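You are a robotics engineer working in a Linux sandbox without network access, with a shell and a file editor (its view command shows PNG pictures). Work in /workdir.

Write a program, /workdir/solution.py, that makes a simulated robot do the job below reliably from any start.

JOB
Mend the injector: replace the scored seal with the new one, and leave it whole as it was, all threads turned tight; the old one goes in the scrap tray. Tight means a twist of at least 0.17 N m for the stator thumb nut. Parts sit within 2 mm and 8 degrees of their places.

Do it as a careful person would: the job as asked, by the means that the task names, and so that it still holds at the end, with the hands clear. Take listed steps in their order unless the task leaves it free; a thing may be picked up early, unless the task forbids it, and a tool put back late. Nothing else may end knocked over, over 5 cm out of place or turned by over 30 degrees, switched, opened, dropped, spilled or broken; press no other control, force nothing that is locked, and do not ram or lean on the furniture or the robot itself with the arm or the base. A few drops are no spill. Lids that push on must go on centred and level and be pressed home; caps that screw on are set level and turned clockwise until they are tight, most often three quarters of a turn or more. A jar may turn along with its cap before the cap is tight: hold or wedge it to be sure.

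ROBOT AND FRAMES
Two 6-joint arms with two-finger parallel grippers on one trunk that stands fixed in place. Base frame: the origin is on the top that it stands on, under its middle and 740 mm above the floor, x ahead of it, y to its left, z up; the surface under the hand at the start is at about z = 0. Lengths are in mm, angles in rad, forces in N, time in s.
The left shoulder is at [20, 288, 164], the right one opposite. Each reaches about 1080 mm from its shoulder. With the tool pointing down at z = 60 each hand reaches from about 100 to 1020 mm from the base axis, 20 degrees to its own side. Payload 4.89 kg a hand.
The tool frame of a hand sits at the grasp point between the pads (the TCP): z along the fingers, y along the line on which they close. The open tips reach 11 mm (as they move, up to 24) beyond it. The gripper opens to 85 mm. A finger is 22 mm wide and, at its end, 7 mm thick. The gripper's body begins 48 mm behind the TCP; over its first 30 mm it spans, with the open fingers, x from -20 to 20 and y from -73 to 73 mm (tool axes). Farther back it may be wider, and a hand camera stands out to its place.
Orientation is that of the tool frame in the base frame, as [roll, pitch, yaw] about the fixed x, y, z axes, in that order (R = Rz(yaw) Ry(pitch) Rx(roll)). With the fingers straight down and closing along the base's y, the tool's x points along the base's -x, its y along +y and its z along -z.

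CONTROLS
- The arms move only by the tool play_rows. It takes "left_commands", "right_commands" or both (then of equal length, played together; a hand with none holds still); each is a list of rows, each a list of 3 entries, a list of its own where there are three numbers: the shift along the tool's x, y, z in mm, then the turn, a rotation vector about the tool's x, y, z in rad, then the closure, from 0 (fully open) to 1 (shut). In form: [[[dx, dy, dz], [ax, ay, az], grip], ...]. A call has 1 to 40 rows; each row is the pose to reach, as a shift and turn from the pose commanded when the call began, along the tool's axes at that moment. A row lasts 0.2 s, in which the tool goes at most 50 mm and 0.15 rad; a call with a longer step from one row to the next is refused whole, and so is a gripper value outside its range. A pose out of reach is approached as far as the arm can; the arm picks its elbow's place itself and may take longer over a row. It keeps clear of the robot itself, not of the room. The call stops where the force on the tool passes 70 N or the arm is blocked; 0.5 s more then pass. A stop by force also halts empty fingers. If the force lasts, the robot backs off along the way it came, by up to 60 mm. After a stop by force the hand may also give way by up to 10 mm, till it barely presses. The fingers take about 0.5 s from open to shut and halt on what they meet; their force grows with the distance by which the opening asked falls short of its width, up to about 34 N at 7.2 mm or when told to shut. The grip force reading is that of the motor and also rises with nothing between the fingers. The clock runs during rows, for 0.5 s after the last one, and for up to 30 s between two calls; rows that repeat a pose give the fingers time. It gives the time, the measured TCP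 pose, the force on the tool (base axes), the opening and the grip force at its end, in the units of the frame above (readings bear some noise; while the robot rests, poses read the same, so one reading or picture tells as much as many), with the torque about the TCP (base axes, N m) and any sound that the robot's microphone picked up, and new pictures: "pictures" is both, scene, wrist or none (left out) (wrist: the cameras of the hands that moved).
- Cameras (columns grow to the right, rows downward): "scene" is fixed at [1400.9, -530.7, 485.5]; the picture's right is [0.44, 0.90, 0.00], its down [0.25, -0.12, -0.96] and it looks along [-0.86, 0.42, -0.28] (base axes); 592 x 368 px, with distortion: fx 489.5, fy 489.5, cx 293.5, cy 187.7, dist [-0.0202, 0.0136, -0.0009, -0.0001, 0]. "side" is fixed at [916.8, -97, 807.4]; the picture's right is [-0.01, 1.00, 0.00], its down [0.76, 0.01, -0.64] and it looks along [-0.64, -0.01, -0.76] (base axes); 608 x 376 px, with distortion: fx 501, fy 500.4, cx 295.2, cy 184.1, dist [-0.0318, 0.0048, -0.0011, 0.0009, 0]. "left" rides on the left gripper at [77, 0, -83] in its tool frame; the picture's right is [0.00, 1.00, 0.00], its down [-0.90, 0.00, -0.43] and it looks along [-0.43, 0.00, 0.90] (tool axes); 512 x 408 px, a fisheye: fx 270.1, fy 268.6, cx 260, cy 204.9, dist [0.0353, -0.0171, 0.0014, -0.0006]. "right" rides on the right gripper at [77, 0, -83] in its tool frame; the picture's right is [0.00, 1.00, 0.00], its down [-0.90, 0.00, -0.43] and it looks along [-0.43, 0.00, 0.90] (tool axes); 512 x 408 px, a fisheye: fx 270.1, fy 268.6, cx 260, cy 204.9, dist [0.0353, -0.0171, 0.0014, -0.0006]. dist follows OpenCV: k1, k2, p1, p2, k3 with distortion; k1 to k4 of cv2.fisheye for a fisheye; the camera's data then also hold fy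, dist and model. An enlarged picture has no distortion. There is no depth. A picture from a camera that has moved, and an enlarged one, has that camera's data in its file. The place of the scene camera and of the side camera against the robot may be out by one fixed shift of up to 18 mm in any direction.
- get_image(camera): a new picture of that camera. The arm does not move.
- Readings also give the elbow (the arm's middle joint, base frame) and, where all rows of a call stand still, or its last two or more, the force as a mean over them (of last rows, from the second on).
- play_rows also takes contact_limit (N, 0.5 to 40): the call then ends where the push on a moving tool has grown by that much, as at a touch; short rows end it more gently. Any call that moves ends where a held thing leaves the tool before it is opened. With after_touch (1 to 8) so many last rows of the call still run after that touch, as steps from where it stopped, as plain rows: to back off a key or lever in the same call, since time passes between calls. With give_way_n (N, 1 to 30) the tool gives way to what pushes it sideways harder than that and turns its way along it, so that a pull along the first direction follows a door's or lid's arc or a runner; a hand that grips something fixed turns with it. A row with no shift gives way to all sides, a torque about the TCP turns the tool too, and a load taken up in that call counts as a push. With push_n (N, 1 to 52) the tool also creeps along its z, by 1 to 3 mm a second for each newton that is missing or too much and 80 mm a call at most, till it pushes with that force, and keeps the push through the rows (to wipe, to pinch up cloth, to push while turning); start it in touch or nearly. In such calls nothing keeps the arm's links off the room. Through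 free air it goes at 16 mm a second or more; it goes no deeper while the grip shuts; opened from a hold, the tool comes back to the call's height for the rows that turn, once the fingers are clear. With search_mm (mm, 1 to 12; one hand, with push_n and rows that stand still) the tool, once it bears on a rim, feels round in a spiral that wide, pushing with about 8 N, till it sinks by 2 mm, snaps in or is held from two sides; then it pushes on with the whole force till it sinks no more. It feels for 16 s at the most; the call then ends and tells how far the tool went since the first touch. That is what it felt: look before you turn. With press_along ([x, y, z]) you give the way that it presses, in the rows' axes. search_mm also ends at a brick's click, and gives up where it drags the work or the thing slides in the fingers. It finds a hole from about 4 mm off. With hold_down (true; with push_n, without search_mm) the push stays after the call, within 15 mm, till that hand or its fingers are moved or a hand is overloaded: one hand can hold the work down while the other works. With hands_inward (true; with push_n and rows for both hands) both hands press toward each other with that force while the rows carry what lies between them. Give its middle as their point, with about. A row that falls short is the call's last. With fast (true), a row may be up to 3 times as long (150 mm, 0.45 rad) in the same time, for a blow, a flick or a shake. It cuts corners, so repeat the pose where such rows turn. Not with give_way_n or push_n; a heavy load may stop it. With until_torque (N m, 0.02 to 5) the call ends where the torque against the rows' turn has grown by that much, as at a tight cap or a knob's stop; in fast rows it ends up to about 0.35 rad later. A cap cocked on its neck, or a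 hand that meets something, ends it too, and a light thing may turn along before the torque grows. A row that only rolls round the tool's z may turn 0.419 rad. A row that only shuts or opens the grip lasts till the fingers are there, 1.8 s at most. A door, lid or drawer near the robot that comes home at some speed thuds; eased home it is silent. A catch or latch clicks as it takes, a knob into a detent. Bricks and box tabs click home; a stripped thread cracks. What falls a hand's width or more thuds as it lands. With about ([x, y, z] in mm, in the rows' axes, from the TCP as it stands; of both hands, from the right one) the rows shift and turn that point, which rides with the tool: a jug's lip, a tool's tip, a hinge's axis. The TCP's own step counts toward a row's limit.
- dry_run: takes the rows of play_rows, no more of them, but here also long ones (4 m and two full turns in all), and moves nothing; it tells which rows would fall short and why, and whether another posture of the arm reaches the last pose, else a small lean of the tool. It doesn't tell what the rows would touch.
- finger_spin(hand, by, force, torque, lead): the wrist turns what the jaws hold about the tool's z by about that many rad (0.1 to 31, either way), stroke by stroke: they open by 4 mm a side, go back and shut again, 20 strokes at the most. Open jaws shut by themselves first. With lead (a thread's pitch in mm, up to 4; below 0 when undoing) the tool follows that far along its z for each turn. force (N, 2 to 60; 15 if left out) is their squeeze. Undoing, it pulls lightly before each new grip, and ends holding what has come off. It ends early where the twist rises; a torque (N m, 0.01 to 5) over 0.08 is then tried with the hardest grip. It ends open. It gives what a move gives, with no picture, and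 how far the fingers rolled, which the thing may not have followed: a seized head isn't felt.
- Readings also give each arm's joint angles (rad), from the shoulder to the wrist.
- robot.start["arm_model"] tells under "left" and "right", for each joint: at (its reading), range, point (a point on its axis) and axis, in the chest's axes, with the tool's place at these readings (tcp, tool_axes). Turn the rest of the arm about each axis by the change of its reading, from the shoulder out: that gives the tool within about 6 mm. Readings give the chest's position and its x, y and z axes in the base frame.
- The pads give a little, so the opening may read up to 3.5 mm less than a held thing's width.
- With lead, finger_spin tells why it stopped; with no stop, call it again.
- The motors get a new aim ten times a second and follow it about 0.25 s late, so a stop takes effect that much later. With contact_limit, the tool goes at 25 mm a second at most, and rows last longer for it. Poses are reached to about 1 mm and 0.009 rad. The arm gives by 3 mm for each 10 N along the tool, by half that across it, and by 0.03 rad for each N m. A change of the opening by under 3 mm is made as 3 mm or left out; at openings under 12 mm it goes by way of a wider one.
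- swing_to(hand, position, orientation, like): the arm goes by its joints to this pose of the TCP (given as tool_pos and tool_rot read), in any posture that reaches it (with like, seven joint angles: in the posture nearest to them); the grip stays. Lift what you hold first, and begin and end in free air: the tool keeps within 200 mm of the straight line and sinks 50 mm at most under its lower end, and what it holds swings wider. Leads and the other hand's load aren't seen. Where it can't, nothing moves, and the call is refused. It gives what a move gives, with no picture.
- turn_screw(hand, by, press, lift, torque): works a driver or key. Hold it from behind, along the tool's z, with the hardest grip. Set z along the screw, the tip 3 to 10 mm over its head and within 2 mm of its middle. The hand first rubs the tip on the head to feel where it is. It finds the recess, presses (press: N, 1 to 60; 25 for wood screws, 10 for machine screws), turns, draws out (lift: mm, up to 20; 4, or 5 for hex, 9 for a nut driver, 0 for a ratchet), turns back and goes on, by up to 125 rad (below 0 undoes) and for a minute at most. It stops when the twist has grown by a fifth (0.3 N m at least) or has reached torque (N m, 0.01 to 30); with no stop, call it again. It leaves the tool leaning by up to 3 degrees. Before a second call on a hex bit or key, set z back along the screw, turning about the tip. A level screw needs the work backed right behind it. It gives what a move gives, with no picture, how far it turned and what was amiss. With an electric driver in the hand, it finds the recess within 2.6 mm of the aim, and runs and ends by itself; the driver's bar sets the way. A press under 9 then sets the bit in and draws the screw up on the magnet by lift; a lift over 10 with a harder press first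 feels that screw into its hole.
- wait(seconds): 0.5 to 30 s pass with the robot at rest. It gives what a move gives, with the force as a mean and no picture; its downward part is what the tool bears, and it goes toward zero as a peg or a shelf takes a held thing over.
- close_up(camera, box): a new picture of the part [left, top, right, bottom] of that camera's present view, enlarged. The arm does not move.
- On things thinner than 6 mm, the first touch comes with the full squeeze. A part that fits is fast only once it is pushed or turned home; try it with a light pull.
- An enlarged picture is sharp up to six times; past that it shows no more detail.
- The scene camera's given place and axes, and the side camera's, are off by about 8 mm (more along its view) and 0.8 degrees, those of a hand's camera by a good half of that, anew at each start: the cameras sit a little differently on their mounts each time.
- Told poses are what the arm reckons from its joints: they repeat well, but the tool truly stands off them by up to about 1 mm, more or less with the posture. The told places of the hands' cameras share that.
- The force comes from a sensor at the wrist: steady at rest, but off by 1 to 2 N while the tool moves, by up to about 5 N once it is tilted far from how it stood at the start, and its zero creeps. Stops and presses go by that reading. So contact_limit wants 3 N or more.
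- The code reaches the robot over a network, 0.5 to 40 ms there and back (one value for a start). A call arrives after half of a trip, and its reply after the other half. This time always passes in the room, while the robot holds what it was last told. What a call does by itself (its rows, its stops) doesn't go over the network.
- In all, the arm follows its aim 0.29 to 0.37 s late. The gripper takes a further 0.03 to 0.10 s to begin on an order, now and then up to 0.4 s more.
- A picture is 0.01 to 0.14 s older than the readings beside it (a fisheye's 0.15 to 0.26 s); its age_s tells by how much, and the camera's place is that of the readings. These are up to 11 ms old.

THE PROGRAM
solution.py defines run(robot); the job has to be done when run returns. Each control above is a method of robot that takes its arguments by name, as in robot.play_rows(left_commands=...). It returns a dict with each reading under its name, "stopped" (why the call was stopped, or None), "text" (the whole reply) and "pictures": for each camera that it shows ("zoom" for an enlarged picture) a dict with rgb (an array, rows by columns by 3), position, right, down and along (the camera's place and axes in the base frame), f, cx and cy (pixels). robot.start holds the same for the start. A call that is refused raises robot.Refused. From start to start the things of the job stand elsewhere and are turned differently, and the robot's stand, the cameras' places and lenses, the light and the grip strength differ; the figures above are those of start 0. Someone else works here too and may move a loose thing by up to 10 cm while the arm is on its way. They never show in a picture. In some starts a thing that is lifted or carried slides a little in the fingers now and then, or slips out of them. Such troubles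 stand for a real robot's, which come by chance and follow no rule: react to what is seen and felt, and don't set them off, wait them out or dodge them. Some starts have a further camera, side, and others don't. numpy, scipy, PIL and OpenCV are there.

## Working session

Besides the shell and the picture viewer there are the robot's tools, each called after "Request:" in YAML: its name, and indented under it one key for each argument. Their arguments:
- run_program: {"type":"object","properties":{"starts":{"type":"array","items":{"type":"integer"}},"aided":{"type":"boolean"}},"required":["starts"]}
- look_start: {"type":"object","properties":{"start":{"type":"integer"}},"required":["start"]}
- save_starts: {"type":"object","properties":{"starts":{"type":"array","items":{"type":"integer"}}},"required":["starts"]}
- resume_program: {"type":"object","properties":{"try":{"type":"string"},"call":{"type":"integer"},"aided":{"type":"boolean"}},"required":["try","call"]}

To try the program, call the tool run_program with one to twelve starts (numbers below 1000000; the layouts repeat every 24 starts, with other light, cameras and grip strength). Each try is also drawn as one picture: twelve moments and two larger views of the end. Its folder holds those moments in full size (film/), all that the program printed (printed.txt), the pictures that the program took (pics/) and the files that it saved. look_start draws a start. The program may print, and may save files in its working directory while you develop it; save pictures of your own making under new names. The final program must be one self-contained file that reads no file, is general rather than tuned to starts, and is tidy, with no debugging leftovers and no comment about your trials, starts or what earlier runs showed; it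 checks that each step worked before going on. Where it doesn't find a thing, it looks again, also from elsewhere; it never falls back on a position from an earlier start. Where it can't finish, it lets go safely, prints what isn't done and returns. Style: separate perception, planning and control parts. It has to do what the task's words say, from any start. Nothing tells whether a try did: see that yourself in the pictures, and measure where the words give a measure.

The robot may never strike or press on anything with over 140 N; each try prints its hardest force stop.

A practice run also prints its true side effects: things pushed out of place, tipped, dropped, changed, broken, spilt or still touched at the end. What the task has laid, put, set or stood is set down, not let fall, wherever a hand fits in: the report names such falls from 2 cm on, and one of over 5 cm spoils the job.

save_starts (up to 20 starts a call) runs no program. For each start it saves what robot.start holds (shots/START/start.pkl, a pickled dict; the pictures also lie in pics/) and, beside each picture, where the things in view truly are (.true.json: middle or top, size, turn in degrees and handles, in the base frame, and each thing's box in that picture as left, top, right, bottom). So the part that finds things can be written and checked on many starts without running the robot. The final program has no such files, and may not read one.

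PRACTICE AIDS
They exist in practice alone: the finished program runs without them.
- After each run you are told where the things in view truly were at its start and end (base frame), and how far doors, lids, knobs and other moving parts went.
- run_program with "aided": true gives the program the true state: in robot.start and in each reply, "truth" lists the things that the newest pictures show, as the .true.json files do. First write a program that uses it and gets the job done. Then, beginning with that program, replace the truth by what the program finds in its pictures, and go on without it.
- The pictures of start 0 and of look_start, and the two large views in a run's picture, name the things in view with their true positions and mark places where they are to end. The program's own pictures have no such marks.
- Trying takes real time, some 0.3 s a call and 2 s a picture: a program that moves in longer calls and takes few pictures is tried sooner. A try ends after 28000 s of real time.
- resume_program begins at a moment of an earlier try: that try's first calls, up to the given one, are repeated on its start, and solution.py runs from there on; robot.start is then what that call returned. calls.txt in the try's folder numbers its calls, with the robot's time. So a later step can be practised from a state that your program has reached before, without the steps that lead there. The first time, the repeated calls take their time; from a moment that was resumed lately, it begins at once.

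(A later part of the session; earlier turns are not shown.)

```bash
cd /workdir && cat src/d_planning.py
```

```text
# ======================================================================================
# Planning
# ======================================================================================

AMPLE = 25.0        # more clearance than this is no better
CRUISE = 180.0      # height of the TCP at which any load passes over the injector
ARM_MARGIN = 12.0   # what the robot itself keeps between its links

Solid = namedtuple("Solid", "name centre axes half rounding")


def block(name, place, centre, half, rounding, tip=0.0):
    """A box with rounded edges, given in a thing's frame and tipped about its x axis."""
    axes = turned(place[2]) @ Rotation.from_rotvec([tip, 0, 0]).as_matrix()
    return Solid(name, placed(centre, place), axes, half, rounding)


def capsule(name, start, end, radius):
    along = np.subtract(end, start, dtype=float)
    axes = np.linalg.svd(along[:, None])[0]
    return Solid(name, np.add(start, end) / 2, axes, (np.linalg.norm(along) / 2, 0, 0), radius)


def post(name, place, radius, top):
    """An upright cylinder on the table, as three crossed boxes."""
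    half = (0.8 * radius, 0.4 * radius, top - 0.2 * radius)
    return [block(name, (*place[:2], angle), (0, 0, 0), half, 0.2 * radius)
            for angle in np.arange(3) * TURN / 6]


MAST = post("mast", (0, 0), 54, 48) + [
    capsule("mast", (0, 0, 40), (0, 0, 70), 40), capsule("mast", (0, 0, 115), (-162, 0, 850), 20),
    block("bracket", (0, 0, 0), (-17, 0, 107), (78, 10, 0), 15)]


def leaflet_solids(place, margin=14.0):
    (x, y), (ridge, top) = LEAFLET_HALF, LEAFLET_RIDGE
    sheet = (x, np.hypot(ridge + y, top) / 2, 0)
    props = (0.65 * x, 0.42 * top, 0)
    slope = np.arctan2(top, ridge + y)
    return [block("leaflet", place, (0, (ridge - y) / 2, top / 2), sheet, margin, slope),
            block("leaflet", place, (0, 0, 0), (x, y, 0), margin),
            block("leaflet", place, (0, 0.55 * y, 0.38 * top), props, margin, 1.95)]


def bench_solids(injector, tray, leaflet):
    solids = list(MAST)
    if injector is not None:
        solids += post("injector", injector, STUD_CIRCLE + NUT_RADIUS + 3, NUT_TOP + 3)
        solids.append(block("injector", injector, (0, 0, 0), (*JIG_HALF, JIG_TOP), 1))
    if tray is not None:
        solids.append(block("tray", tray, (0, 0, 0), (*TRAY_HALF, TRAY_TOP), 2))
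    if leaflet is not None:
        solids += leaflet_solids(leaflet)
    return solids


def arm_solids(side, pose):
    posture = Posture(side, pose)
    tcp, fingers = posture.tcp[0], posture.axes[0, :, 2]
    links = [(a[0], b[0], r) for a, b, r in posture.links]
    links.append((tcp - 30 * fingers, tcp - 85 * fingers, 88))
    return [capsule("arm", a, b, r + ARM_MARGIN) for a, b, r in links]


class Space:
    """The room that one arm has among solids, with its fingers at an opening and a load."""

    def __init__(self, side, solids, opening=FULL_OPENING, load=()):
        self.side, self.solids, self.opening, self.load = side, solids, opening, load

    def without(self, *names):
        solids = [solid for solid in self.solids if solid.name not in names]
        return Space(self.side, solids, self.opening, self.load)

    def distance(self, points):
        """How far points are from the nearest solid."""
        nearest = np.inf
        for solid in self.solids:
            beyond = np.maximum(np.abs((points - solid.centre) @ solid.axes) - solid.half, 0)
            gap = np.sqrt(np.einsum("...i,...i->...", beyond, beyond)) - solid.rounding
            nearest = np.minimum(nearest, gap)
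        return nearest

    def clearance(self, poses):
        """The least gap to anything at each pose; below zero where the arm can't stand."""
        poses = np.asarray(poses, float)
        posture = Posture(self.side, poses.reshape(-1, 5))
        arm, arm_radii, link = posture.arm_balls()
        hand, hand_radii = posture.hand_balls(self.opening, self.load)
        centres = np.concatenate([arm, hand], axis=1)
        radii = np.concatenate([arm_radii, hand_radii])
        link = np.concatenate([link, [8], np.full(len(hand_radii) - 1, 9)])

        lifted = (link > 1) & (link < 9)
        gaps = [(centres[:, lifted, 2] - radii[lifted]).min(axis=1) - 5]
        gaps.append((self.distance(centres[:, link > 0]) - radii[link > 0]).min(axis=1))
        for outer, inner in ((link > 4, link < 3), (link > 7, link == 4)):
            apart = np.linalg.norm(centres[:, outer, None] - centres[:, None, inner], axis=-1)
            gaps.append((apart - radii[outer, None] - radii[inner]).min(axis=(1, 2)) - ARM_MARGIN)
        return np.where(posture.reachable, np.min(gaps, axis=0), -100.0).reshape(poses.shape[:-1])

    def shaft(self, poses, top=CRUISE):
        """The least clearance on the way straight down to each pose."""
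        poses = np.asarray(poses, float)
        return self.clearance(np.linspace(poses, raised(poses, top), 5)).min(axis=0)


def raised(poses, height):
    """The poses, no lower than a height."""
    poses = np.array(poses, float)
    poses[..., 2] = np.maximum(poses[..., 2], height)
    return poses


def rolled(side, point, count=21):
    """Poses at a point, fingers down, over the wrist's whole range."""
    yaws = middle_yaw(side, point) + np.linspace(-ROLL_LIMIT, ROLL_LIMIT, count)
    return np.array([[*point, yaw, 0.0] for yaw in yaws])


def swing(side, *stances):
    """The poses on the way through some stances."""
    poses = []
    for start, end in zip(stances, stances[1:]):
        count = int(np.abs(np.subtract(end, start)).max() / 0.08) + 2
        poses += [pose_of(side, stance) for stance in np.linspace(start, end, count)[1:]]
    return np.array(poses)


def parking_paths(space, pose):
    """Ways for an idle arm to stand tall at various headings, the least movement first."""
    now = Posture(space.side, pose).stance[0]
    least = min(space.clearance(pose), 8.0) - 0.5
    for shift, upper in itertools.product(sorted(0.25 * np.arange(-8, 9), key=abs), (1.8, now[1])):
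        tall = np.array([now[0], upper, min(1.05, upper - 0.55), np.clip(now[3], -2.5, 2.5), 0.0])
        if -1.3 < -SIDES[space.side] * (now[0] + shift) < 1.9:
            path = swing(space.side, now, tall, tall + [shift, 0, 0, 0, 0])
            if space.clearance(path).min() >= least:
                yield path


def best_pose(poses, clearances, yaw):
    """The pose with most room and least turning from a yaw, or None if none has room."""
    merit = np.minimum(clearances, AMPLE) - np.abs(poses[:, 3] - yaw) - 100 * (clearances < 0)
    return poses[merit.argmax()] if clearances.max() >= 0 else None


def densify(corners, shift=20.0, turn=0.2):
    """Poses along straight lines from the first corner, left out, to the last."""
    poses = []
    for start, end in zip(corners, corners[1:]):
        step = np.subtract(end, start)
        count = np.ceil(max(np.linalg.norm(step[:3]) / shift, np.linalg.norm(step[3:]) / turn))
        poses += list(np.linspace(start, end, int(count) + 1)[1:])
    return np.array(poses or [corners[-1]])


def paths(space, start, goal):
    """Free ways from pose to pose, as lists of corners: up, across and down; plain ones first."""
    middle = (start + goal) / 2
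    detours = [None, *ring(middle, 100, 8), *ring(middle, 220, 8)]
    ends = space.clearance([start, goal]).min()
    for least in (min(ends, 18.0) - 3, min(ends - 3, 0.0)):
        for detour, height in itertools.product(detours, (CRUISE, 260.0, 350.0, 440.0)):
            first, last = raised([start, goal], height)
            if detour is None:
                crossings = [[], [np.r_[first[:3], last[3:]]], [np.r_[last[:3], first[3:]]]]
            else:
                twists = Posture(space.side, [first, last]).stance[:, 3]
                yaws = middle_yaw(space.side, detour) + twists
                crossings = [[np.r_[detour, height, yaw, 0.0] for yaw in yaws]]
            for crossing in crossings:
                corners = [first, *crossing, last, goal]
                if space.clearance(densify([start] + corners)).min() >= least:
                    yield corners


def survey_path(side, pose, veer=0.0):
    """The way to a wide view of the work area that moves only the forearm and the wrist."""
    now = Posture(side, pose).stance[0]
    heading, upper = now[:2]
    rise = (700 - ARM_BASE[side][2] - UPPER_ARM * np.sin(upper)) / FOREARM
    high = np.array([heading, upper, min(np.arcsin(min(rise, 1)), upper - 0.5), *now[3:]])
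    away = pose_of(side, [*high[:4], 0.0])[:2] - WORK_CENTRE
    twist = np.clip(wrap(np.arctan2(away[1], away[0]) + veer - heading - np.pi), -2.8, 2.8)
    lean = np.clip(np.arctan2(np.linalg.norm(away) + 100, 700) - 0.26, 0.0, 0.6)
    return swing(side, now, high, [*high[:3], twist, lean])


def viewing_pose(space, target, yaw, height=CRUISE, setbacks=(45.0, 20.0, 0.0), name=""):
    """A pose near a yaw from which the camera has a free view down on the named target."""
    poses, merits = [], []
    for rank, setback in enumerate(setbacks):
        turn = np.vstack([rolled(space.side, [*target[:2], height]), [*target[:2], height, yaw, 0]])
        turn[:, :2] -= setback * bearing(turn[:, 3])
        poses.append(turn)
        merits.append(-2.0 * rank - 6 * np.abs(turn[:, 3] - yaw))
    poses, merits = np.vstack(poses), np.concatenate(merits)
    eyes = poses[:, :3] + tool_axes(poses) @ CAMERA_OFFSET
    sight = space.without(name).distance(np.linspace(eyes, target, 12)).min(axis=0)
    room = space.clearance(poses)
    merits += np.minimum(room, 15) + np.minimum(sight, 25) - 100 * (room < 0)
    return poses[merits.argmax()] if room.max() >= 0 else None


def stroke_range(space, point):
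    """The longest free range of yaw at a point, as (lowest, highest), or None."""
    poses = rolled(space.side, point, 41)
    runs, count = ndimage.label(space.clearance(poses) >= 0)
    if not count:
        return None
    yaws = poses[runs == np.bincount(runs)[1:].argmax() + 1, 3]
    return (yaws[0], yaws[-1]) if len(yaws) > 7 else None


# ---- Parts and grips

# width: across the place where it is gripped; gape: the opening that passes over that place;
# hold: the TCP's height over its foot; shift: the TCP's offset that clears the two far studs
Kind = namedtuple("Kind", "radius height width gape hold shift marks look")
NUT = Kind(NUT_RADIUS, NUT_HEIGHT, 23.6, 36.0, 42.5, 0.0,
           BORE_MARKS, small_thing_look("brass", NUT_RADIUS, 20))
STATOR = Kind(BODY_RADIUS, STATOR_HEIGHT, 2 * BOSS_RADIUS, 42.0, 48.0, 2.5,
              STATOR_MARKS, small_thing_look("grey", BODY_RADIUS, FLANGE_HEIGHT))
NEW_SEAL = Kind(SEAL_RADIUS, SEAL_HEIGHT, 2 * SEAL_RADIUS, 42.0, 24.4, 2.5,
                GROOVE_MARKS, small_thing_look("tan", SEAL_RADIUS, 7))
OLD_SEAL = NEW_SEAL._replace(marks=WORN_MARKS, look=small_thing_look("brown", SEAL_RADIUS, 7))


class Grip:
    """How a part sits in the hand."""

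    def __init__(self, pose, place, foot):
        self.offset = turned(pose[3]).T @ (at_height(place, foot) - pose[:3])
        self.twist = place[2] - pose[3]

    def poses(self, side, place, foot, period):
        """The poses that bring the part to a place, or turned from it by periods (0: anyhow)."""
        middle = middle_yaw(side, place)
        if period:
            yaws = middle + wrap(place[2] - self.twist + np.arange(0, TURN - 0.1, period) - middle)
        else:
            yaws = rolled(side, [*place[:2], foot])[:, 3]
        return np.array([self.pose(place, foot, yaw) for yaw in yaws])

    def pose(self, place, foot, yaw):
        return np.r_[at_height(place, foot) - turned(yaw) @ self.offset, yaw, 0.0]


def grip_poses(side, kind, place, foot):
    """The poses in which an upright part can be gripped: in line with a stud, if it has to be."""
    if not kind.shift:
        return rolled(side, [*place[:2], foot + kind.hold])
    middle = middle_yaw(side, place)
    return np.array([[*(place[:2] + kind.shift * bearing(stud_angle(place, index))),
                      foot + kind.hold, middle + wrap(stud_angle(place, index) + flip - middle), 0]
                     for index in range(3) for flip in (0.0, np.pi)])


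def load_balls(kind):
    """Balls, in the tool's frame, that fill a held part."""
    size = min(kind.radius, 12.0)
    return [(*xy, kind.hold - size, size) for xy in ring((0, 0), kind.radius - size, 8)]


def tray_poses(side, tray):
    """The poses that lay a seal in the tray, those at its middle first."""
    spots = placed([(x, 0, TRAY_FLOOR + OLD_SEAL.hold) for x in (0, -22, 22)], tray)
    return np.vstack([rolled(side, spot, 13) for spot in spots])


def job_room(space, injector, tray, seal):
    """For each stage of the job, the clearance that an arm would have for it."""
    side, there = space.side, space.without("injector", "bracket")
    nut_z = NUT_TOP - NUT_HEIGHT + NUT.hold
    strokes = [rolled(side, stud, 13) for stud in placed(at_height(STUDS, nut_z), injector)]
    return np.array([np.percentile(there.clearance(strokes), 15, axis=1).min(),
                     there.shaft(grip_poses(side, OLD_SEAL, injector, ROTOR_TOP)).max(),
                     space.without("tray").shaft(tray_poses(side, tray)).max(),
                     space.shaft(grip_poses(side, NEW_SEAL, seal, 0.0)).max()])


def share_work(poses, solids, room_for, workers=SIDES):
    """Which arm works and how the other gets out of its way: (least room, side, parking path).

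    room_for tells from a Space the clearances that the work needs.
    """
    options = []
    for side in workers:
        idle = other_side(side)
        for path in parking_paths(Space(idle, solids), poses[idle]):
            rooms = room_for(Space(side, solids + arm_solids(idle, path[-1]), NEW_SEAL.gape))
            rooms = np.minimum(rooms, 2 * AMPLE)
            merit = min(rooms.min(), AMPLE) + 0.3 * rooms.mean() - 0.1 * len(path)
            options.append((merit, rooms.min(), side, path))
    return max(options, key=lambda option: option[0])[1:] if options else None


def free_spot(space, kind, near, area, bare):
    """A roomy spot of bare table near a place, or None. bare is a mask over the grid area."""
    step = area[0, 1, 0] - area[0, 0, 0]
    margin = (ndimage.distance_transform_edt(bare) * step - kind.radius)[::2, ::2].ravel()
    spots = area[::2, ::2].reshape(-1, 2)
    cost = np.linalg.norm(spots - near[:2], axis=1) - np.minimum(margin, 60)
    chosen = [index for index in np.argsort(cost) if margin[index] > 15][:300]
    if not chosen:
        return None
    poses = np.array([rolled(space.side, [*spots[index], kind.hold], 6) for index in chosen])
    rooms = np.minimum(space.clearance(poses), space.clearance(raised(poses, CRUISE)))
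    cost = cost[chosen] - 4 * np.minimum(rooms.min(axis=1), 40) + 1000 * (rooms.max(axis=1) < 5)
    return np.r_[spots[chosen[cost.argmin()]], 0.0] if rooms.max() >= 5 else None
```

```bash
cd /workdir && cat src/e_control.py dev.py
```

```text
# ======================================================================================
# Control
# ======================================================================================

MAX_ROWS, ROLL_STEP = 40, 0.415


class Mishap(Exception):
    """A step didn't go as meant; it may be tried again."""


class Hand:
    """One arm with its gripper and its camera."""

    def __init__(self, robot, side):
        self.robot, self.side, self.reply = robot, side, robot.start
        self.opening = FULL_OPENING
        self.mount, self.table = np.zeros(6), None
        self.lens = robot.start["pictures"][side]
        self.lens_tool = self.pose[:3], self.axes
        self.aim, self.aim_axes = self.pose, self.axes

    def _told(self, name):
        return np.array(self.reply[f"{self.side}_{name}"], float)

    @property
    def axes(self):
        return Rotation.from_euler("xyz", self._told("tool_rot")).as_matrix()

    @property
    def pose(self):
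        axes = self.axes
        pose = np.r_[self._told("tool_pos"), np.arctan2(axes[0, 1], -axes[1, 1]),
                     np.arctan2(-axes[2, 0], -axes[2, 2])]
        roll = -SIDES[self.side] * self._told("joint angles")[-1]
        pose[3] += TURN * np.round((roll - Posture(self.side, pose).roll[0]) / TURN)
        return pose

    @property
    def width(self):
        return float(self._told("grip_width"))

    @property
    def lift(self):
        """The upward force on the tool."""
        return self._told("ft_force")[2]

    def _play(self, rows, **options):
        """Plays rows of (shift, turn, opening); gives the reason if the call was stopped."""
        rows = [[[float(v) for v in shift], [float(v) for v in turn],
                 float(1 - opening / FULL_OPENING)] for shift, turn, opening in rows]
        self.reply = self.robot.play_rows(**{f"{self.side}_commands": rows}, **options)
        return self.reply["stopped"]

    def _follow(self, poses, **options):
        """Goes through poses, a row for each; gives the reason if it was stopped."""
        for first in range(0, len(poses), MAX_ROWS):
            batch, to_tool = poses[first:first + MAX_ROWS], self.aim_axes.T
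            stopped = self._play([(to_tool @ (pose[:3] - self.aim[:3]),
                                   Rotation.from_matrix(to_tool @ tool_axes(pose)).as_rotvec(),
                                   self.opening) for pose in batch], **options)
            self.aim, self.aim_axes = np.array(batch[-1]), tool_axes(batch[-1])
            if stopped and "on the row's line" in stopped:
                self.aim[2] = self.pose[2]
            elif stopped:
                self.aim, self.aim_axes = self.pose, self.axes
            if stopped:
                return stopped
        return None

    def move(self, *corners, opening=None):
        """Goes through free air along straight lines, and comes to rest."""
        self.opening = self.opening if opening is None else opening
        poses = densify([self.aim, *corners], 36.0, 0.13)
        eased = [(self.aim + poses[0]) / 2, *poses, poses[-1]]
        stopped = self._follow(eased)
        error = self.pose - corners[-1]
        if stopped or np.linalg.norm(error[:3]) > 6 or np.linalg.norm(error[3:]) > 0.06:
            self.aim, self.aim_axes = self.pose, self.axes
            raise Mishap(f"the {self.side} hand didn't get there: {stopped or 'it fell short'}")

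    def settle(self, pose):
        """Goes to a nearby pose as exactly as the arm can."""
        self.move(pose)
        for _ in range(2):
            error = (self.pose - pose)[:2]
            if np.linalg.norm(error) < 0.5:
                break
            self.aim[:2] += 0.7 * error
            self.move(pose)

    def feel(self, height, force, step=2.0):
        """Goes straight up or down to a height; tells whether a push of that force stopped it."""
        goal = np.r_[self.aim[:2], height, self.aim[3:]]
        stopped = self._follow(densify([self.aim, goal], step), contact_limit=force)
        if stopped and "on the row's line" not in stopped:
            raise Mishap(stopped)
        return bool(stopped)

    def strain(self, height):
        """Aims straight up or down at a height, against whatever resists."""
        goal = np.r_[self.aim[:2], height, self.aim[3:]]
        stopped = self._follow([*densify([self.aim, goal], 1.5), goal, goal])
        if stopped:
            raise Mishap(stopped)

    def jaws(self, opening):
        self.opening = opening
        self._play([(np.zeros(3), np.zeros(3), opening)])

    def wind(self, *stages, step=ROLL_STEP, torque=None):
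        """Works about the fingers' axis in one call; tells whether the torque stopped it.

        Each stage is ("jaws", opening), ("roll", yaw) or ("rise", distance).
        """
        rows, yaw, rise = [], self.aim[3], 0.0
        for action, value in stages:
            yaws = [yaw]
            if action == "jaws":
                self.opening = value
            elif action == "rise":
                rise += value
            else:
                yaws = [*np.linspace(yaw, value, int(abs(value - yaw) / step) + 2)[1:], value]
                yaw = value
            rows += [((0, 0, -rise), (0, 0, self.aim[3] - y), self.opening) for y in yaws]
        stopped = self._play(rows, **({"until_torque": torque} if torque else {}))
        if stopped:
            self.aim, self.aim_axes = self.pose, self.axes
            if "torque grew" not in stopped:
                raise Mishap(stopped)
        else:
            self.aim_axes = self.aim_axes @ turned(self.aim[3] - yaw)
            self.aim = np.r_[self.aim[:2], self.aim[2] + rise, yaw, self.aim[4]]
        return bool(stopped)

    def can_reach(self, corners):
        """Whether the robot itself finds a path within its reach."""
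        poses = densify([self.aim, *corners], 60.0, 0.4)
        poses = poses[np.linspace(0, len(poses) - 1, min(len(poses), MAX_ROWS)).astype(int)]
        to_tool = self.aim_axes.T
        rows = [[(to_tool @ (pose[:3] - self.aim[:3])).tolist(),
                 Rotation.from_matrix(to_tool @ tool_axes(pose)).as_rotvec().tolist(),
                 1 - self.opening / FULL_OPENING] for pose in poses]
        return "fall short" not in self.robot.dry_run(**{f"{self.side}_commands": rows})["text"]

    def wide_view(self):
        shot = self.robot.get_image(camera=self.side)["pictures"][self.side]
        picture = Picture(shot, self.mount, self.table)
        self.table = picture.table
        return picture

    def close_view(self, target, radius):
        """An enlarged picture of what lies within a radius of a point."""
        then_tcp, then_axes = self.lens_tool
        points = np.asarray(target) + circle(radius, 0.0)
        points = (points - self.pose[:3]) @ self.axes @ then_axes.T + then_tcp
        pixels = Picture(self.lens, self.mount, self.table).project(points)
        size = np.array(self.lens["rgb"].shape[1::-1])
        half = np.clip(np.ptp(pixels, axis=0).max() / 2, 43, size.min() / 2)
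        centre = np.clip((pixels.min(axis=0) + pixels.max(axis=0)) / 2, half, size - half)
        box = [int(v) for v in (*(centre - half), *(centre + half))]
        shot = self.robot.close_up(camera=self.side, box=box)["pictures"]["zoom"]
        return Picture(shot, self.mount, self.table)




# ---- dev logging (not part of the final program)
import time as _t, pickle as _pk, sys as _sys
np.set_printoptions(precision=2, suppress=True, linewidth=200)
_run, _measure, _cal = run, measure, calibrate
_N = {id(v): k for k, v in list(globals().items()) if k.endswith('_MARKS')}
_S = dict(n=0, clock=0, pics=0)
def measure(picture, marks, guess, height, reach, *a, **k):
    fix, fit = _measure(picture, marks, guess, height, reach, *a, **k)
    print('   measure', _N.get(id(marks)), 'guess', np.array(guess), '%.1f' % height, '->', fix[:4], np.round(fix[4:] * 1000), 'fit %.2f' % fit)
    return fix, fit
def calibrate(*a):
    r = _cal(*a); print('   calibrate', *r); return r
class _Spy:
    def __init__(s, robot): s.r = robot; s.start = robot.start; s.Refused = robot.Refused
    def __getattr__(s, name):
        def call(**k):
            f = _sys._getframe(1); names = []
            while f and f.f_code.co_name not in ('attempt', 'run'):
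                if not f.f_code.co_name.startswith('_'): names.append(f.f_code.co_name)
                f = f.f_back
            r = getattr(s.r, name)(**k); _S['n'] += 1; where = '<'.join(names)
            if name == 'dry_run':
                if 'short' in r['text']: print('#%d DRY' % _S['n'], where, r['text'][:200])
                return r
            if name == 'play_rows':
                h = 'left' if 'left_commands' in k else 'right'; R = Rotation.from_euler('xyz', r[h + '_tool_rot']).as_matrix()
                extra = ' | '.join(l[:110] for l in r['text'].split('\n') if not l.startswith(('left', 'right', 'chest', 'clock')))
                print('#%d %.0f' % (_S['n'], r['clock']), h[0], where, r[h + '_tool_pos'], '%.0f' % np.degrees(np.arctan2(R[0, 1], -R[1, 1])), 'F', r[h + '_ft_force'], 'Tz', r[h + '_wrist_torque'][2], 'w', r[h + '_grip_width'], r[h + '_grip_force'], extra)
            else:
                print('#%d' % _S['n'], name, where)
                for c, p in r.get('pictures', {}).items():
                    _pk.dump(dict(p, rgb=cv2.imencode('.png', p['rgb'])[1]), open('p%03d.pkl' % _S['n'], 'wb'))
            return r
        return call
def run(robot):
    t = _t.time()
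    try: _run(_Spy(robot))
    finally: print('real %.0f cpu %.0f' % (_t.time() - t, _t.process_time()))
```

```bash
cd /workdir && cat src/f_job.py
```

```text
# ======================================================================================
# The job
# ======================================================================================

TRIES = 5
THREAD_TURNS = 5.5      # a nut is neither free nor tight before this many turns
SNUG_TORQUE, TIGHT_TORQUE, ENOUGH_TORQUE = 0.1, 0.3, 0.22
NUT_FOOT = NUT_TOP - NUT_HEIGHT
NUDGES = [(0.0, 0.0), *ring((0.0, 0.0), 1.2, 6)]


class Part:
    """A part and what is known of it. It is "fitted", "loose" or "held"."""

    def __init__(self, name, kind, foot, state="fitted"):
        self.name, self.kind, self.foot, self.state = name, kind, foot, state
        self.place = None


class Bench:
    """What is known of the work place, and the skills of looking, fetching and laying down."""

    def __init__(self, robot):
        self.hands = {side: Hand(robot, side) for side in SIDES}
        self.hand = self.hands["left"]
        self.injector = self.tray = self.leaflet = None
        self.nuts = [Part(f"nut {index + 1}", NUT, NUT_FOOT) for index in range(3)]
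        self.stator = Part("stator", STATOR, BODY_TOP)
        self.old_seal = Part("old seal", OLD_SEAL, ROTOR_TOP)
        self.new_seal = Part("new seal", NEW_SEAL, 0.0, "loose")
        self.parts = [*self.nuts, self.stator, self.old_seal, self.new_seal]
        self.held = self.grip = None
        self.area = grid(WORK_CENTRE, WORK_HALF, 10)
        self.bare = np.zeros(self.area.shape[:2], bool)

    # ---- Moving

    def solids(self):
        solids = bench_solids(self.injector, self.tray, self.leaflet)
        for part in self.parts:
            if part.state == "loose" and part.place is not None:
                solids += post(part.name, part.place, part.kind.radius + 4,
                               part.foot + part.kind.height + 2)
        return solids

    def space(self, opening=None):
        idle = self.hands[other_side(self.hand.side)]
        solids = self.solids() + arm_solids(idle.side, idle.aim)
        if self.held:
            return Space(self.hand.side, solids, self.held.kind.gape, load_balls(self.held.kind))
        return Space(self.hand.side, solids, opening or self.hand.opening)

    def travel(self, goal, opening=None):
        if goal is None:
            raise Mishap("there is no room for the hand")
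        for corners in itertools.islice(paths(self.space(opening), self.hand.aim, goal), 8):
            if self.hand.can_reach(corners):
                return self.hand.move(*corners, opening=opening)
        raise Mishap("there is no free way for the hand")

    def withdraw(self):
        """Lifts the hand straight up, clear of the parts."""
        self.hand.move(raised(self.hand.aim, CRUISE))

    def make_room(self, room_for, workers=SIDES, ignore=()):
        """Chooses the arm for some work and parks the other; gives the room that this leaves."""
        poses = {side: hand.aim for side, hand in self.hands.items()}
        solids = [solid for solid in self.solids() if solid.name not in ignore]
        plan = share_work(poses, solids, room_for, workers)
        if plan is None:
            raise Mishap("neither arm can get out of the way")
        room, side, path = plan
        self.hand = self.hands[side]
        self.hands[other_side(side)].move(*path)
        return room

    # ---- Looking

    def robot_mask(self, picture):
        pole = np.linspace((0, 0, 115), (-162, 0, 850), 30)
        mask = picture.covered_by(pole, np.full(len(pole), 22.0))
        for side, hand in self.hands.items():
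            centres, radii, _ = Posture(side, hand.aim).arm_balls()
            mask |= picture.covered_by(centres[0], radii)
        return mask

    def spot(self, pictures, look, least, period=0.0):
        """Where a template fits, best first, leaving out what is only drawn on the leaflet."""
        sheet = Space(self.hand.side, leaflet_solids(self.leaflet, 0.0)[:1]
                      if self.leaflet is not None else [])
        hits = []
        for picture in pictures:
            for fit, place in find_all(picture, look, period):
                sight = np.linspace(picture.position, at_height(place, look[0][1][0, 2]), 200)
                if fit >= least and np.min(sheet.distance(sight)) > 3:
                    hits.append((fit, place))
        return [place for _, place in sorted(hits, key=lambda hit: -hit[0])]

    def search(self, near, look, least, period=0.0):
        """Yields the places where a template fits, from one wide view after another."""
        for centre in (near[:2], *ring(near, 170, 4), WORK_CENTRE):
            for turn in (0.0, -2.1, 2.1):
                yaw = middle_yaw(self.hand.side, centre) + turn
                try:
                    self.travel(viewing_pose(self.space(), [*centre, 0.0], yaw, 340.0, (0, 60)))
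                except Mishap:
                    continue
                places = self.spot([self.hand.wide_view()], look, least, period)
                for place in sorted(places, key=lambda p: np.linalg.norm(p[:2] - near[:2]))[:4]:
                    place[2] = near[2] + (wrap(place[2] - near[2], period) if period else 0.0)
                    yield place

    def look_at(self, name, place, top, radius, yaw=None, **view):
        target = at_height(place, top)
        yaw = self.hand.aim[3] if yaw is None else yaw
        self.travel(viewing_pose(self.space(), target, yaw, name=name, **view))
        return self.hand.close_view(target, radius)

    def sight_injector(self, yaw=None):
        """Measures anew where the injector stands."""
        known = self.injector
        for guess in itertools.chain([known], self.search(known, JIG_LOOK, 0.55, TURN / 2)):
            self.injector = guess
            if self.stator.state == "fitted":
                picture = self.look_at("injector", guess, STATOR_TOP, 45, yaw)
                fix, fit = measure(picture, PORT_MARKS, guess, STATOR_TOP, 12)
            else:
                picture = self.look_at("injector", guess, JIG_TOP, 100, yaw)
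                fix, fit = measure(picture, BODY_MARKS, guess, 0.0, 12, tolerance=0.5)
            if fit > 0.45:
                self.injector = fix[:3]
                return picture
        self.injector = known
        raise Mishap("the injector isn't to be seen")

    def sight_tray(self):
        """Finds anew where the tray stands."""
        for guess in itertools.chain([self.tray], self.search(self.tray, TRAY_LOOK, 0.7, TURN / 2)):
            self.travel(viewing_pose(self.space(), at_height(guess, TRAY_TOP), self.hand.aim[3],
                                     name="tray"))
            picture = self.hand.wide_view()
            places = self.spot([picture], TRAY_LOOK, 0.8, TURN / 2)
            if places:
                self.tray = places[0]
                return picture
        raise Mishap("the scrap tray isn't to be seen")

    def sight(self, part, yaw=None):
        """Measures anew where a loose part stands."""
        kind = part.kind
        twins = [other.place for other in self.parts
                 if other is not part and other.kind is kind and other.state == "loose"]
        for guess in itertools.chain([part.place], self.search(part.place, kind.look, 0.6)):
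            picture = self.look_at(part.name, guess, kind.height, kind.radius + 20, yaw)
            fix, fit = measure(picture, kind.marks, guess, kind.height, 18)
            if fit > 0.7 and all(np.linalg.norm(fix[:2] - twin[:2]) > 15 for twin in twins):
                part.place, part.foot = fix[:3], 0.0
                return
        raise Mishap(f"the {part.name} isn't to be seen")

    # ---- Handling

    def close_on(self, part, pose):
        """Comes down on a part with open fingers, gently, and grips it."""
        hand, kind = self.hand, part.kind
        top = NUT_TOP if part.state == "fitted" else part.foot + kind.height
        self.travel(None if pose is None else raised(pose, CRUISE), kind.gape)
        hand.settle(raised(pose, top + 28))
        if hand.feel(pose[2], 8.0, 4.0) and hand.pose[2] > pose[2] + 2:
            raise Mishap(f"the fingers met something over the {part.name}")
        hand.jaws(kind.width - 10)
        if abs(hand.width - kind.width) > 2.5:
            hand.jaws(kind.gape)
            raise Mishap(f"the {part.name} isn't between the fingers")

    def take(self, part):
        self.held, part.state = part, "held"
        self.grip = Grip(self.hand.pose, part.place, part.foot)

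    def check_held(self):
        if abs(self.hand.width - self.held.kind.width) > 3.5:
            raise Mishap(f"the {self.held.name} has left the fingers")

    def check_grip(self):
        """Measures how the held part sits in the fingers."""
        self.check_held()
        pose, kind = self.hand.pose, self.held.kind
        top = pose[:3] + turned(pose[3]) @ self.grip.offset + kind.height * UP
        guess = np.r_[top[:2], pose[3] + self.grip.twist]
        picture = self.hand.close_view(top, 22)
        marks = PORT_MARKS if kind is STATOR else kind.marks
        fix, fit = measure(picture, marks, guess, top[2], 9, free=True)
        if fit < 0.7 or np.hypot(*fix[4:]) > 0.07 or abs(fix[3] - top[2]) > 2.5:
            raise Mishap(f"the {self.held.name} has slid in the fingers")
        if kind is NUT:
            fix, _ = measure(picture, marks, guess, top[2], 9)
        self.grip = Grip(self.hand.pose, fix[:3], fix[3] - kind.height)

    def release(self, state):
        part, pose = self.held, self.hand.pose
        part.place = np.r_[(pose[:3] + turned(pose[3]) @ self.grip.offset)[:2],
                           pose[3] + self.grip.twist]
        part.state, self.held = state, None
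        self.hand.jaws(part.kind.gape)

    def pick(self, part, later_room=np.inf):
        """Picks up a loose part. later_room is the clearance that each grip will have in use."""
        self.sight(part)
        poses = grip_poses(self.hand.side, part.kind, part.place, part.foot)
        room = np.minimum(self.space(part.kind.gape).without(part.name).shaft(poses), later_room)
        self.close_on(part, best_pose(poses, room, self.hand.aim[3]))
        self.take(part)
        self.withdraw()
        self.check_held()

    def lower(self, pose, foot):
        """Sets the held part down at a pose, by touch, and lets go."""
        self.travel(None if pose is None else raised(pose, CRUISE))
        self.check_held()
        self.hand.move(raised(pose, pose[2] + (28 if foot else 12)))
        self.hand.feel(pose[2] - 4, 4.0, 1.5)
        if self.hand.pose[2] > pose[2] + 9:
            raise Mishap(f"something lies under the {self.held.name}")
        self.held.foot = foot
        self.release("loose")
        self.withdraw()

    def set_aside(self):
        """Stands the held part on a free spot of the table."""
        space = self.space()
        spot = free_spot(space, self.held.kind, self.injector, self.area, self.bare)
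        if spot is None:
            raise Mishap(f"there is no free spot for the {self.held.name}")
        poses = self.grip.poses(self.hand.side, spot, 0.0, 0.0)
        self.lower(best_pose(poses, space.shaft(poses), self.hand.aim[3]), 0.0)

    def recover(self):
        """After a mishap: leaves the hand empty and clear of the parts."""
        hand = self.hand
        if self.held and hand.width < self.held.kind.width - 8:
            self.release("loose")
        if not self.held:
            hand.jaws(max(hand.opening, min(hand.width + 10, FULL_OPENING)))
        if hand.aim[2] < CRUISE:
            hand.feel(CRUISE, 15.0, 5.0)
        if self.held:
            self.set_aside()


class Job(Bench):
    """The steps of the repair. Each can be taken up again after a mishap."""

    def steps(self):
        yield "find the parts", self.survey, ()
        yield "measure the injector", self.calibrate_camera, ()
        for index in range(3):
            yield f"take off nut {index + 1}", self.remove_nut, (index,)
        yield "take off the stator", self.remove_stator, ()
        yield "put the old seal in the scrap tray", self.scrap_old_seal, ()
        yield "fit the new seal", self.fit_new_seal, ()
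        yield "put the stator back", self.fit_stator, ()
        for index in range(3):
            yield f"screw nut {index + 1} tight", self.fit_nut, (index,)
        yield "check the work", self.inspect, ()

    def attempt(self, step, arguments):
        for tries_left in reversed(range(TRIES)):
            try:
                if tries_left < TRIES - 1:
                    self.recover()
                return step(*arguments)
            except Mishap as mishap:
                if not tries_left:
                    raise
                print(f"Trying again: {mishap}.")

    def survey(self):
        """Finds the things from above, and chooses the arm that can reach them all."""
        views = []
        for veer in (0.0, 0.9, -0.9):
            for side, hand in self.hands.items():
                hand.move(*survey_path(side, hand.aim, veer))
            for hand in self.hands.values():
                picture = hand.wide_view()
                views.append((picture, self.robot_mask(picture)))
            pictures = [picture for picture, _ in views]
            injectors = self.spot(pictures, INJECTOR_LOOK, 1.1, TURN)
            trays = self.spot(pictures, TRAY_LOOK, 0.7, TURN / 2)
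            if injectors and trays:
                break
        else:
            raise Mishap("the injector or the scrap tray isn't to be seen")
        self.injector, self.tray = injectors[0], trays[0]
        self.leaflet = find_leaflet(views, self.injector)
        self.bare = ndimage.binary_closing(bare_table(pictures, self.area))
        seals = self.spot(pictures, NEW_SEAL.look, 0.8)
        self.new_seal.place = seals[0] if seals else self.uncover_seal()
        self.make_room(lambda space: job_room(space, self.injector, self.tray, self.new_seal.place),
                       ignore=["new seal"])

    def uncover_seal(self):
        """Looks for the new seal from all round with each arm in turn."""
        for side in SIDES:
            over = rolled(side, [*self.injector[:2], 340.0])
            self.make_room(lambda space: space.clearance(over), [side])
            for place in self.search(self.injector, NEW_SEAL.look, 0.75):
                return place
        raise Mishap("the new seal isn't to be seen")

    def calibrate_camera(self):
        """Finds how the camera sits on the working hand, from views of the injector all round."""
        hand, known = self.hand, self.injector
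        hand.jaws(NEW_SEAL.gape)
        middle = middle_yaw(hand.side, known)
        way = 1 if hand.aim[3] < middle else -1
        for guess in itertools.chain([known], self.search(known, INJECTOR_LOOK, 1.1, TURN)):
            picture = self.look_at("injector", guess, NUT_TOP, 90, middle - 2.4 * way, height=260.0)
            fix, fit = measure(picture, INJECTOR_MARKS, guess, 0.0, 40, free=True, tolerance=0.3)
            if fit > 0.6:
                break
        else:
            raise Mishap("the injector isn't to be seen")
        self.injector, sightings = fix[:3], []
        for turn, height, setback in ((-2.4, 165, 0), (-0.8, 210, 50), (0.8, 165, 40), (2.4, 200, -25)):
            picture = self.look_at("injector", self.injector, NUT_TOP, 60, middle + way * turn,
                                   height=height, setbacks=(setback, 0.0))
            fix, fit = measure(picture, INJECTOR_MARKS, self.injector, 0.0, 24, free=True)
            if fit < 0.6:
                raise Mishap("the injector isn't clearly seen")
            sightings.append((picture, fix))
        mount, place, error = calibrate(sightings, INJECTOR_MARKS, 0.0)
        if error > 0.5:
            raise Mishap("the views of the injector don't agree")
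        hand.mount, self.injector = mount, place

    def stud(self, index):
        return np.r_[placed(at_height(STUDS[index], 0.0), self.injector)[:2], 0.0]

    def strokes_at(self, index):
        """The range of yaw in which the hand can turn a nut."""
        point = at_height(self.stud(index), NUT_FOOT + NUT.hold)
        yaws = stroke_range(self.space(NUT.gape).without("injector", "bracket"), point)
        if yaws is None:
            raise Mishap("there is no room to turn the nut")
        return yaws

    def remove_nut(self, index):
        nut, hand = self.nuts[index], self.hand
        if nut.state != "fitted":
            return
        self.sight_injector()
        nut.place = self.stud(index)
        low, high = self.strokes_at(index)
        self.close_on(nut, np.r_[nut.place[:2], NUT_FOOT + NUT.hold, np.clip(hand.aim[3], low, high), 0])
        turns, rise = 0.0, PITCH * (high - low) / TURN
        while turns < 2 * THREAD_TURNS:
            hand.wind(("jaws", NUT.gape - 2), ("roll", low), ("jaws", NUT.width - 4),
                      ("rise", rise), ("roll", high))
            turns += (high - low) / TURN
            if turns > THREAD_TURNS:
                height = hand.aim[2]
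                hand.jaws(NUT.width - 10)
                if not hand.feel(height + 12, 6.0):
                    break
                hand.strain(height)
        else:
            raise Mishap(f"{nut.name} doesn't come off")
        nut.foot = hand.pose[2] - NUT.hold
        self.take(nut)
        self.withdraw()
        self.set_aside()

    def grip_fitted(self, part):
        """Grips a part that sits on the injector's axis."""
        self.sight_injector()
        part.place = self.injector
        poses = grip_poses(self.hand.side, part.kind, part.place, part.foot)
        room = self.space(part.kind.gape).without("injector", "bracket").shaft(poses)
        self.close_on(part, best_pose(poses, room, self.hand.aim[3]))

    def remove_stator(self):
        stator, hand = self.stator, self.hand
        if stator.state != "fitted":
            return
        self.grip_fitted(stator)
        seat = hand.aim[2]
        if hand.feel(STUD_TOP + STATOR.hold + 6, 18.0, 4.0):
            hand.feel(seat, 25.0)
            raise Mishap("the stator sticks on its studs")
        stator.foot = hand.pose[2] - STATOR.hold
        self.take(stator)
        self.withdraw()
        self.set_aside()

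    def scrap_old_seal(self):
        seal, hand = self.old_seal, self.hand
        if seal.state == "fitted":
            self.grip_fitted(seal)
            seat = hand.aim[2]
            if hand.feel(STUD_TOP + OLD_SEAL.hold + 6, 40.0):
                hand.strain(seat)
                raise Mishap("the old seal sticks on its pins")
            seal.foot = hand.pose[2] - OLD_SEAL.hold
            self.take(seal)
            self.withdraw()
        else:
            self.pick(seal)
        self.sight_tray()
        poses = tray_poses(hand.side, self.tray)
        room = self.space().without("tray").shaft(poses)
        self.lower(best_pose(poses, room, hand.aim[3]), TRAY_FLOOR)
        if not self.seal_in_tray():
            raise Mishap("the old seal isn't in the scrap tray")

    def seal_in_tray(self):
        picture = self.sight_tray()
        inside = placed([(x, y, 0) for x in range(-48, 49, 3) for y in range(-33, 34, 3)], self.tray)
        patch = [("brown", disc(12, TRAY_FLOOR + SEAL_HEIGHT), 1.0)]
        return best_place(picture, patch, inside)[0] > 0.7

    def mate(self, place, foot, yaw, entry, force):
        """Lowers the held part on to its seat, which it enters by a depth; feels for the way in."""
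        hand = self.hand
        self.travel(raised(self.grip.pose(place, foot, yaw), CRUISE))
        hand.move(self.grip.pose(place, max(foot + entry, NUT_TOP - 10) + 12, yaw))
        twist = self.grip.twist
        self.check_grip()
        if self.held.kind is not NUT:
            yaw += twist - self.grip.twist
        seat = self.grip.pose(place, foot, yaw)
        for nudge in NUDGES:
            hand.settle(np.r_[seat[:2] + nudge, hand.aim[2], seat[3:]])
            hand.feel(seat[2] - 6, force)
            if hand.pose[2] < seat[2] + 3.5:
                return seat
            hand.strain(hand.pose[2] + 5)
        raise Mishap(f"the {self.held.name} doesn't go on")

    def seat_yaw(self, foot, period):
        """The yaw at which the held part can go on the injector's axis."""
        poses = self.grip.poses(self.hand.side, self.injector, foot, period)
        room = self.space().without("injector", "bracket").shaft(poses)
        pose = best_pose(poses, room, self.hand.aim[3])
        if pose is None:
            raise Mishap(f"there is no room to fit the {self.held.name}")
        return pose[3]

    def fit_new_seal(self):
        seal, hand = self.new_seal, self.hand
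        if seal.state != "fitted":
            self.pick(seal)
            self.sight_injector(self.seat_yaw(ROTOR_TOP, THIRD))
            seat = self.mate(self.injector, ROTOR_TOP, self.seat_yaw(ROTOR_TOP, THIRD), 4.0, 5.0)
            while hand.lift < 18 and hand.aim[2] > seat[2] - 14:
                hand.strain(hand.aim[2] - 3)
            hand.strain(hand.pose[2])
            self.release("fitted")
            self.withdraw()
        picture = self.look_at("injector", self.injector, ROTOR_TOP + SEAL_HEIGHT, 25, height=150.0)
        fix, fit = measure(picture, GROOVE_MARKS, self.injector, ROTOR_TOP + SEAL_HEIGHT, 6, True)
        if fit < 0.7 or fix[3] > ROTOR_TOP + SEAL_HEIGHT + 1.2:
            raise Mishap("the new seal isn't home")

    def fit_stator(self):
        stator, hand = self.stator, self.hand
        if stator.state != "fitted":
            seats = grip_poses(hand.side, STATOR, self.injector, BODY_TOP)
            self.pick(stator, self.space(STATOR.gape).without("injector", "bracket").shaft(seats))
            self.sight_injector(self.seat_yaw(BODY_TOP, TURN))
            self.mate(self.injector, BODY_TOP, self.seat_yaw(BODY_TOP, TURN), STUD_TOP - BODY_TOP, 10.0)
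            self.release("fitted")
            self.withdraw()
        picture = self.sight_injector()
        fix, fit = measure(picture, PORT_MARKS, self.injector, STATOR_TOP, 6, free=True)
        if fit < 0.7 or fix[3] > STATOR_TOP + 1.5:
            raise Mishap("the stator isn't home")

    def fit_nut(self, index):
        nut, hand = self.nuts[index], self.hand
        self.pick(nut)
        self.sight_injector()
        low, high = self.strokes_at(index)
        start = NUT_FOOT + PITCH * (THREAD_TURNS + 0.5)
        self.mate(self.stud(index), start, np.clip(hand.aim[3], low, high), STUD_TOP - start, 5.0)
        self.release("fitted")
        turns, sink = 0.0, PITCH * (high - low) / TURN
        while turns < 2 * THREAD_TURNS:
            hand.wind(("jaws", NUT.gape - 2), ("roll", high), ("jaws", NUT.width - 4),
                      ("rise", max(-sink, NUT_FOOT + NUT.hold - 0.5 - hand.aim[2])))
            turns += (high - low) / TURN
            step = ROLL_STEP if turns < THREAD_TURNS + 0.1 else 0.16
            if hand.wind(("roll", low), step=step, torque=SNUG_TORQUE) and self.tighten(low, high):
                break
        else:
            raise Mishap(f"{nut.name} doesn't get tight")
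        hand.jaws(NUT.gape)
        self.withdraw()

    def tighten(self, low, high):
        """Turns a snug nut slowly with the hardest grip; tells whether it has become tight."""
        hand = self.hand
        for torque in (TIGHT_TORQUE, TIGHT_TORQUE, TIGHT_TORQUE, ENOUGH_TORQUE, ENOUGH_TORQUE):
            if hand.aim[3] - low < 0.7:
                hand.wind(("jaws", NUT.gape - 2), ("roll", min(high, low + 3)))
            if hand.opening > NUT.width - 10:
                hand.jaws(NUT.width - 10)
            yaw = hand.aim[3]
            if hand.wind(("roll", yaw - 0.7), step=0.03, torque=torque) and yaw - hand.aim[3] < 0.12:
                return True
        return False

    def inspect(self):
        """Checks that the injector is whole, with each nut down on the stator."""
        self.sight_injector()
        picture = self.look_at("injector", self.injector, NUT_TOP, 50, setbacks=(0.0,))
        for index, nut in enumerate(self.nuts):
            fix, fit = measure(picture, BORE_MARKS, self.stud(index), NUT_TOP, 6)
            if fit < 0.7 or np.linalg.norm(fix[:2] - self.stud(index)[:2]) > 1.5:
                raise Mishap(f"{nut.name} isn't down on the stator")

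    def stand_clear(self):
        self.recover()
        top = max(height for height in (CRUISE, 240.0, 300.0)
                  if height == CRUISE or self.space().shaft(self.hand.aim, height) > 0)
        self.hand.move(raised(self.hand.aim, top))


def run(robot):
    job = Job(robot)
    steps = list(job.steps())
    try:
        while steps:
            _, step, arguments = steps[0]
            job.attempt(step, arguments)
            steps.pop(0)
        print("The injector is mended, and the old seal is in the scrap tray.")
    except (Mishap, robot.Refused) as trouble:
        print(f"Giving up: {trouble}. Not done: {'; '.join(name for name, *_ in steps)}.")
    try:
        job.stand_clear()
    except (Mishap, robot.Refused) as trouble:
        print(f"The hand isn't clear: {trouble}.")
```

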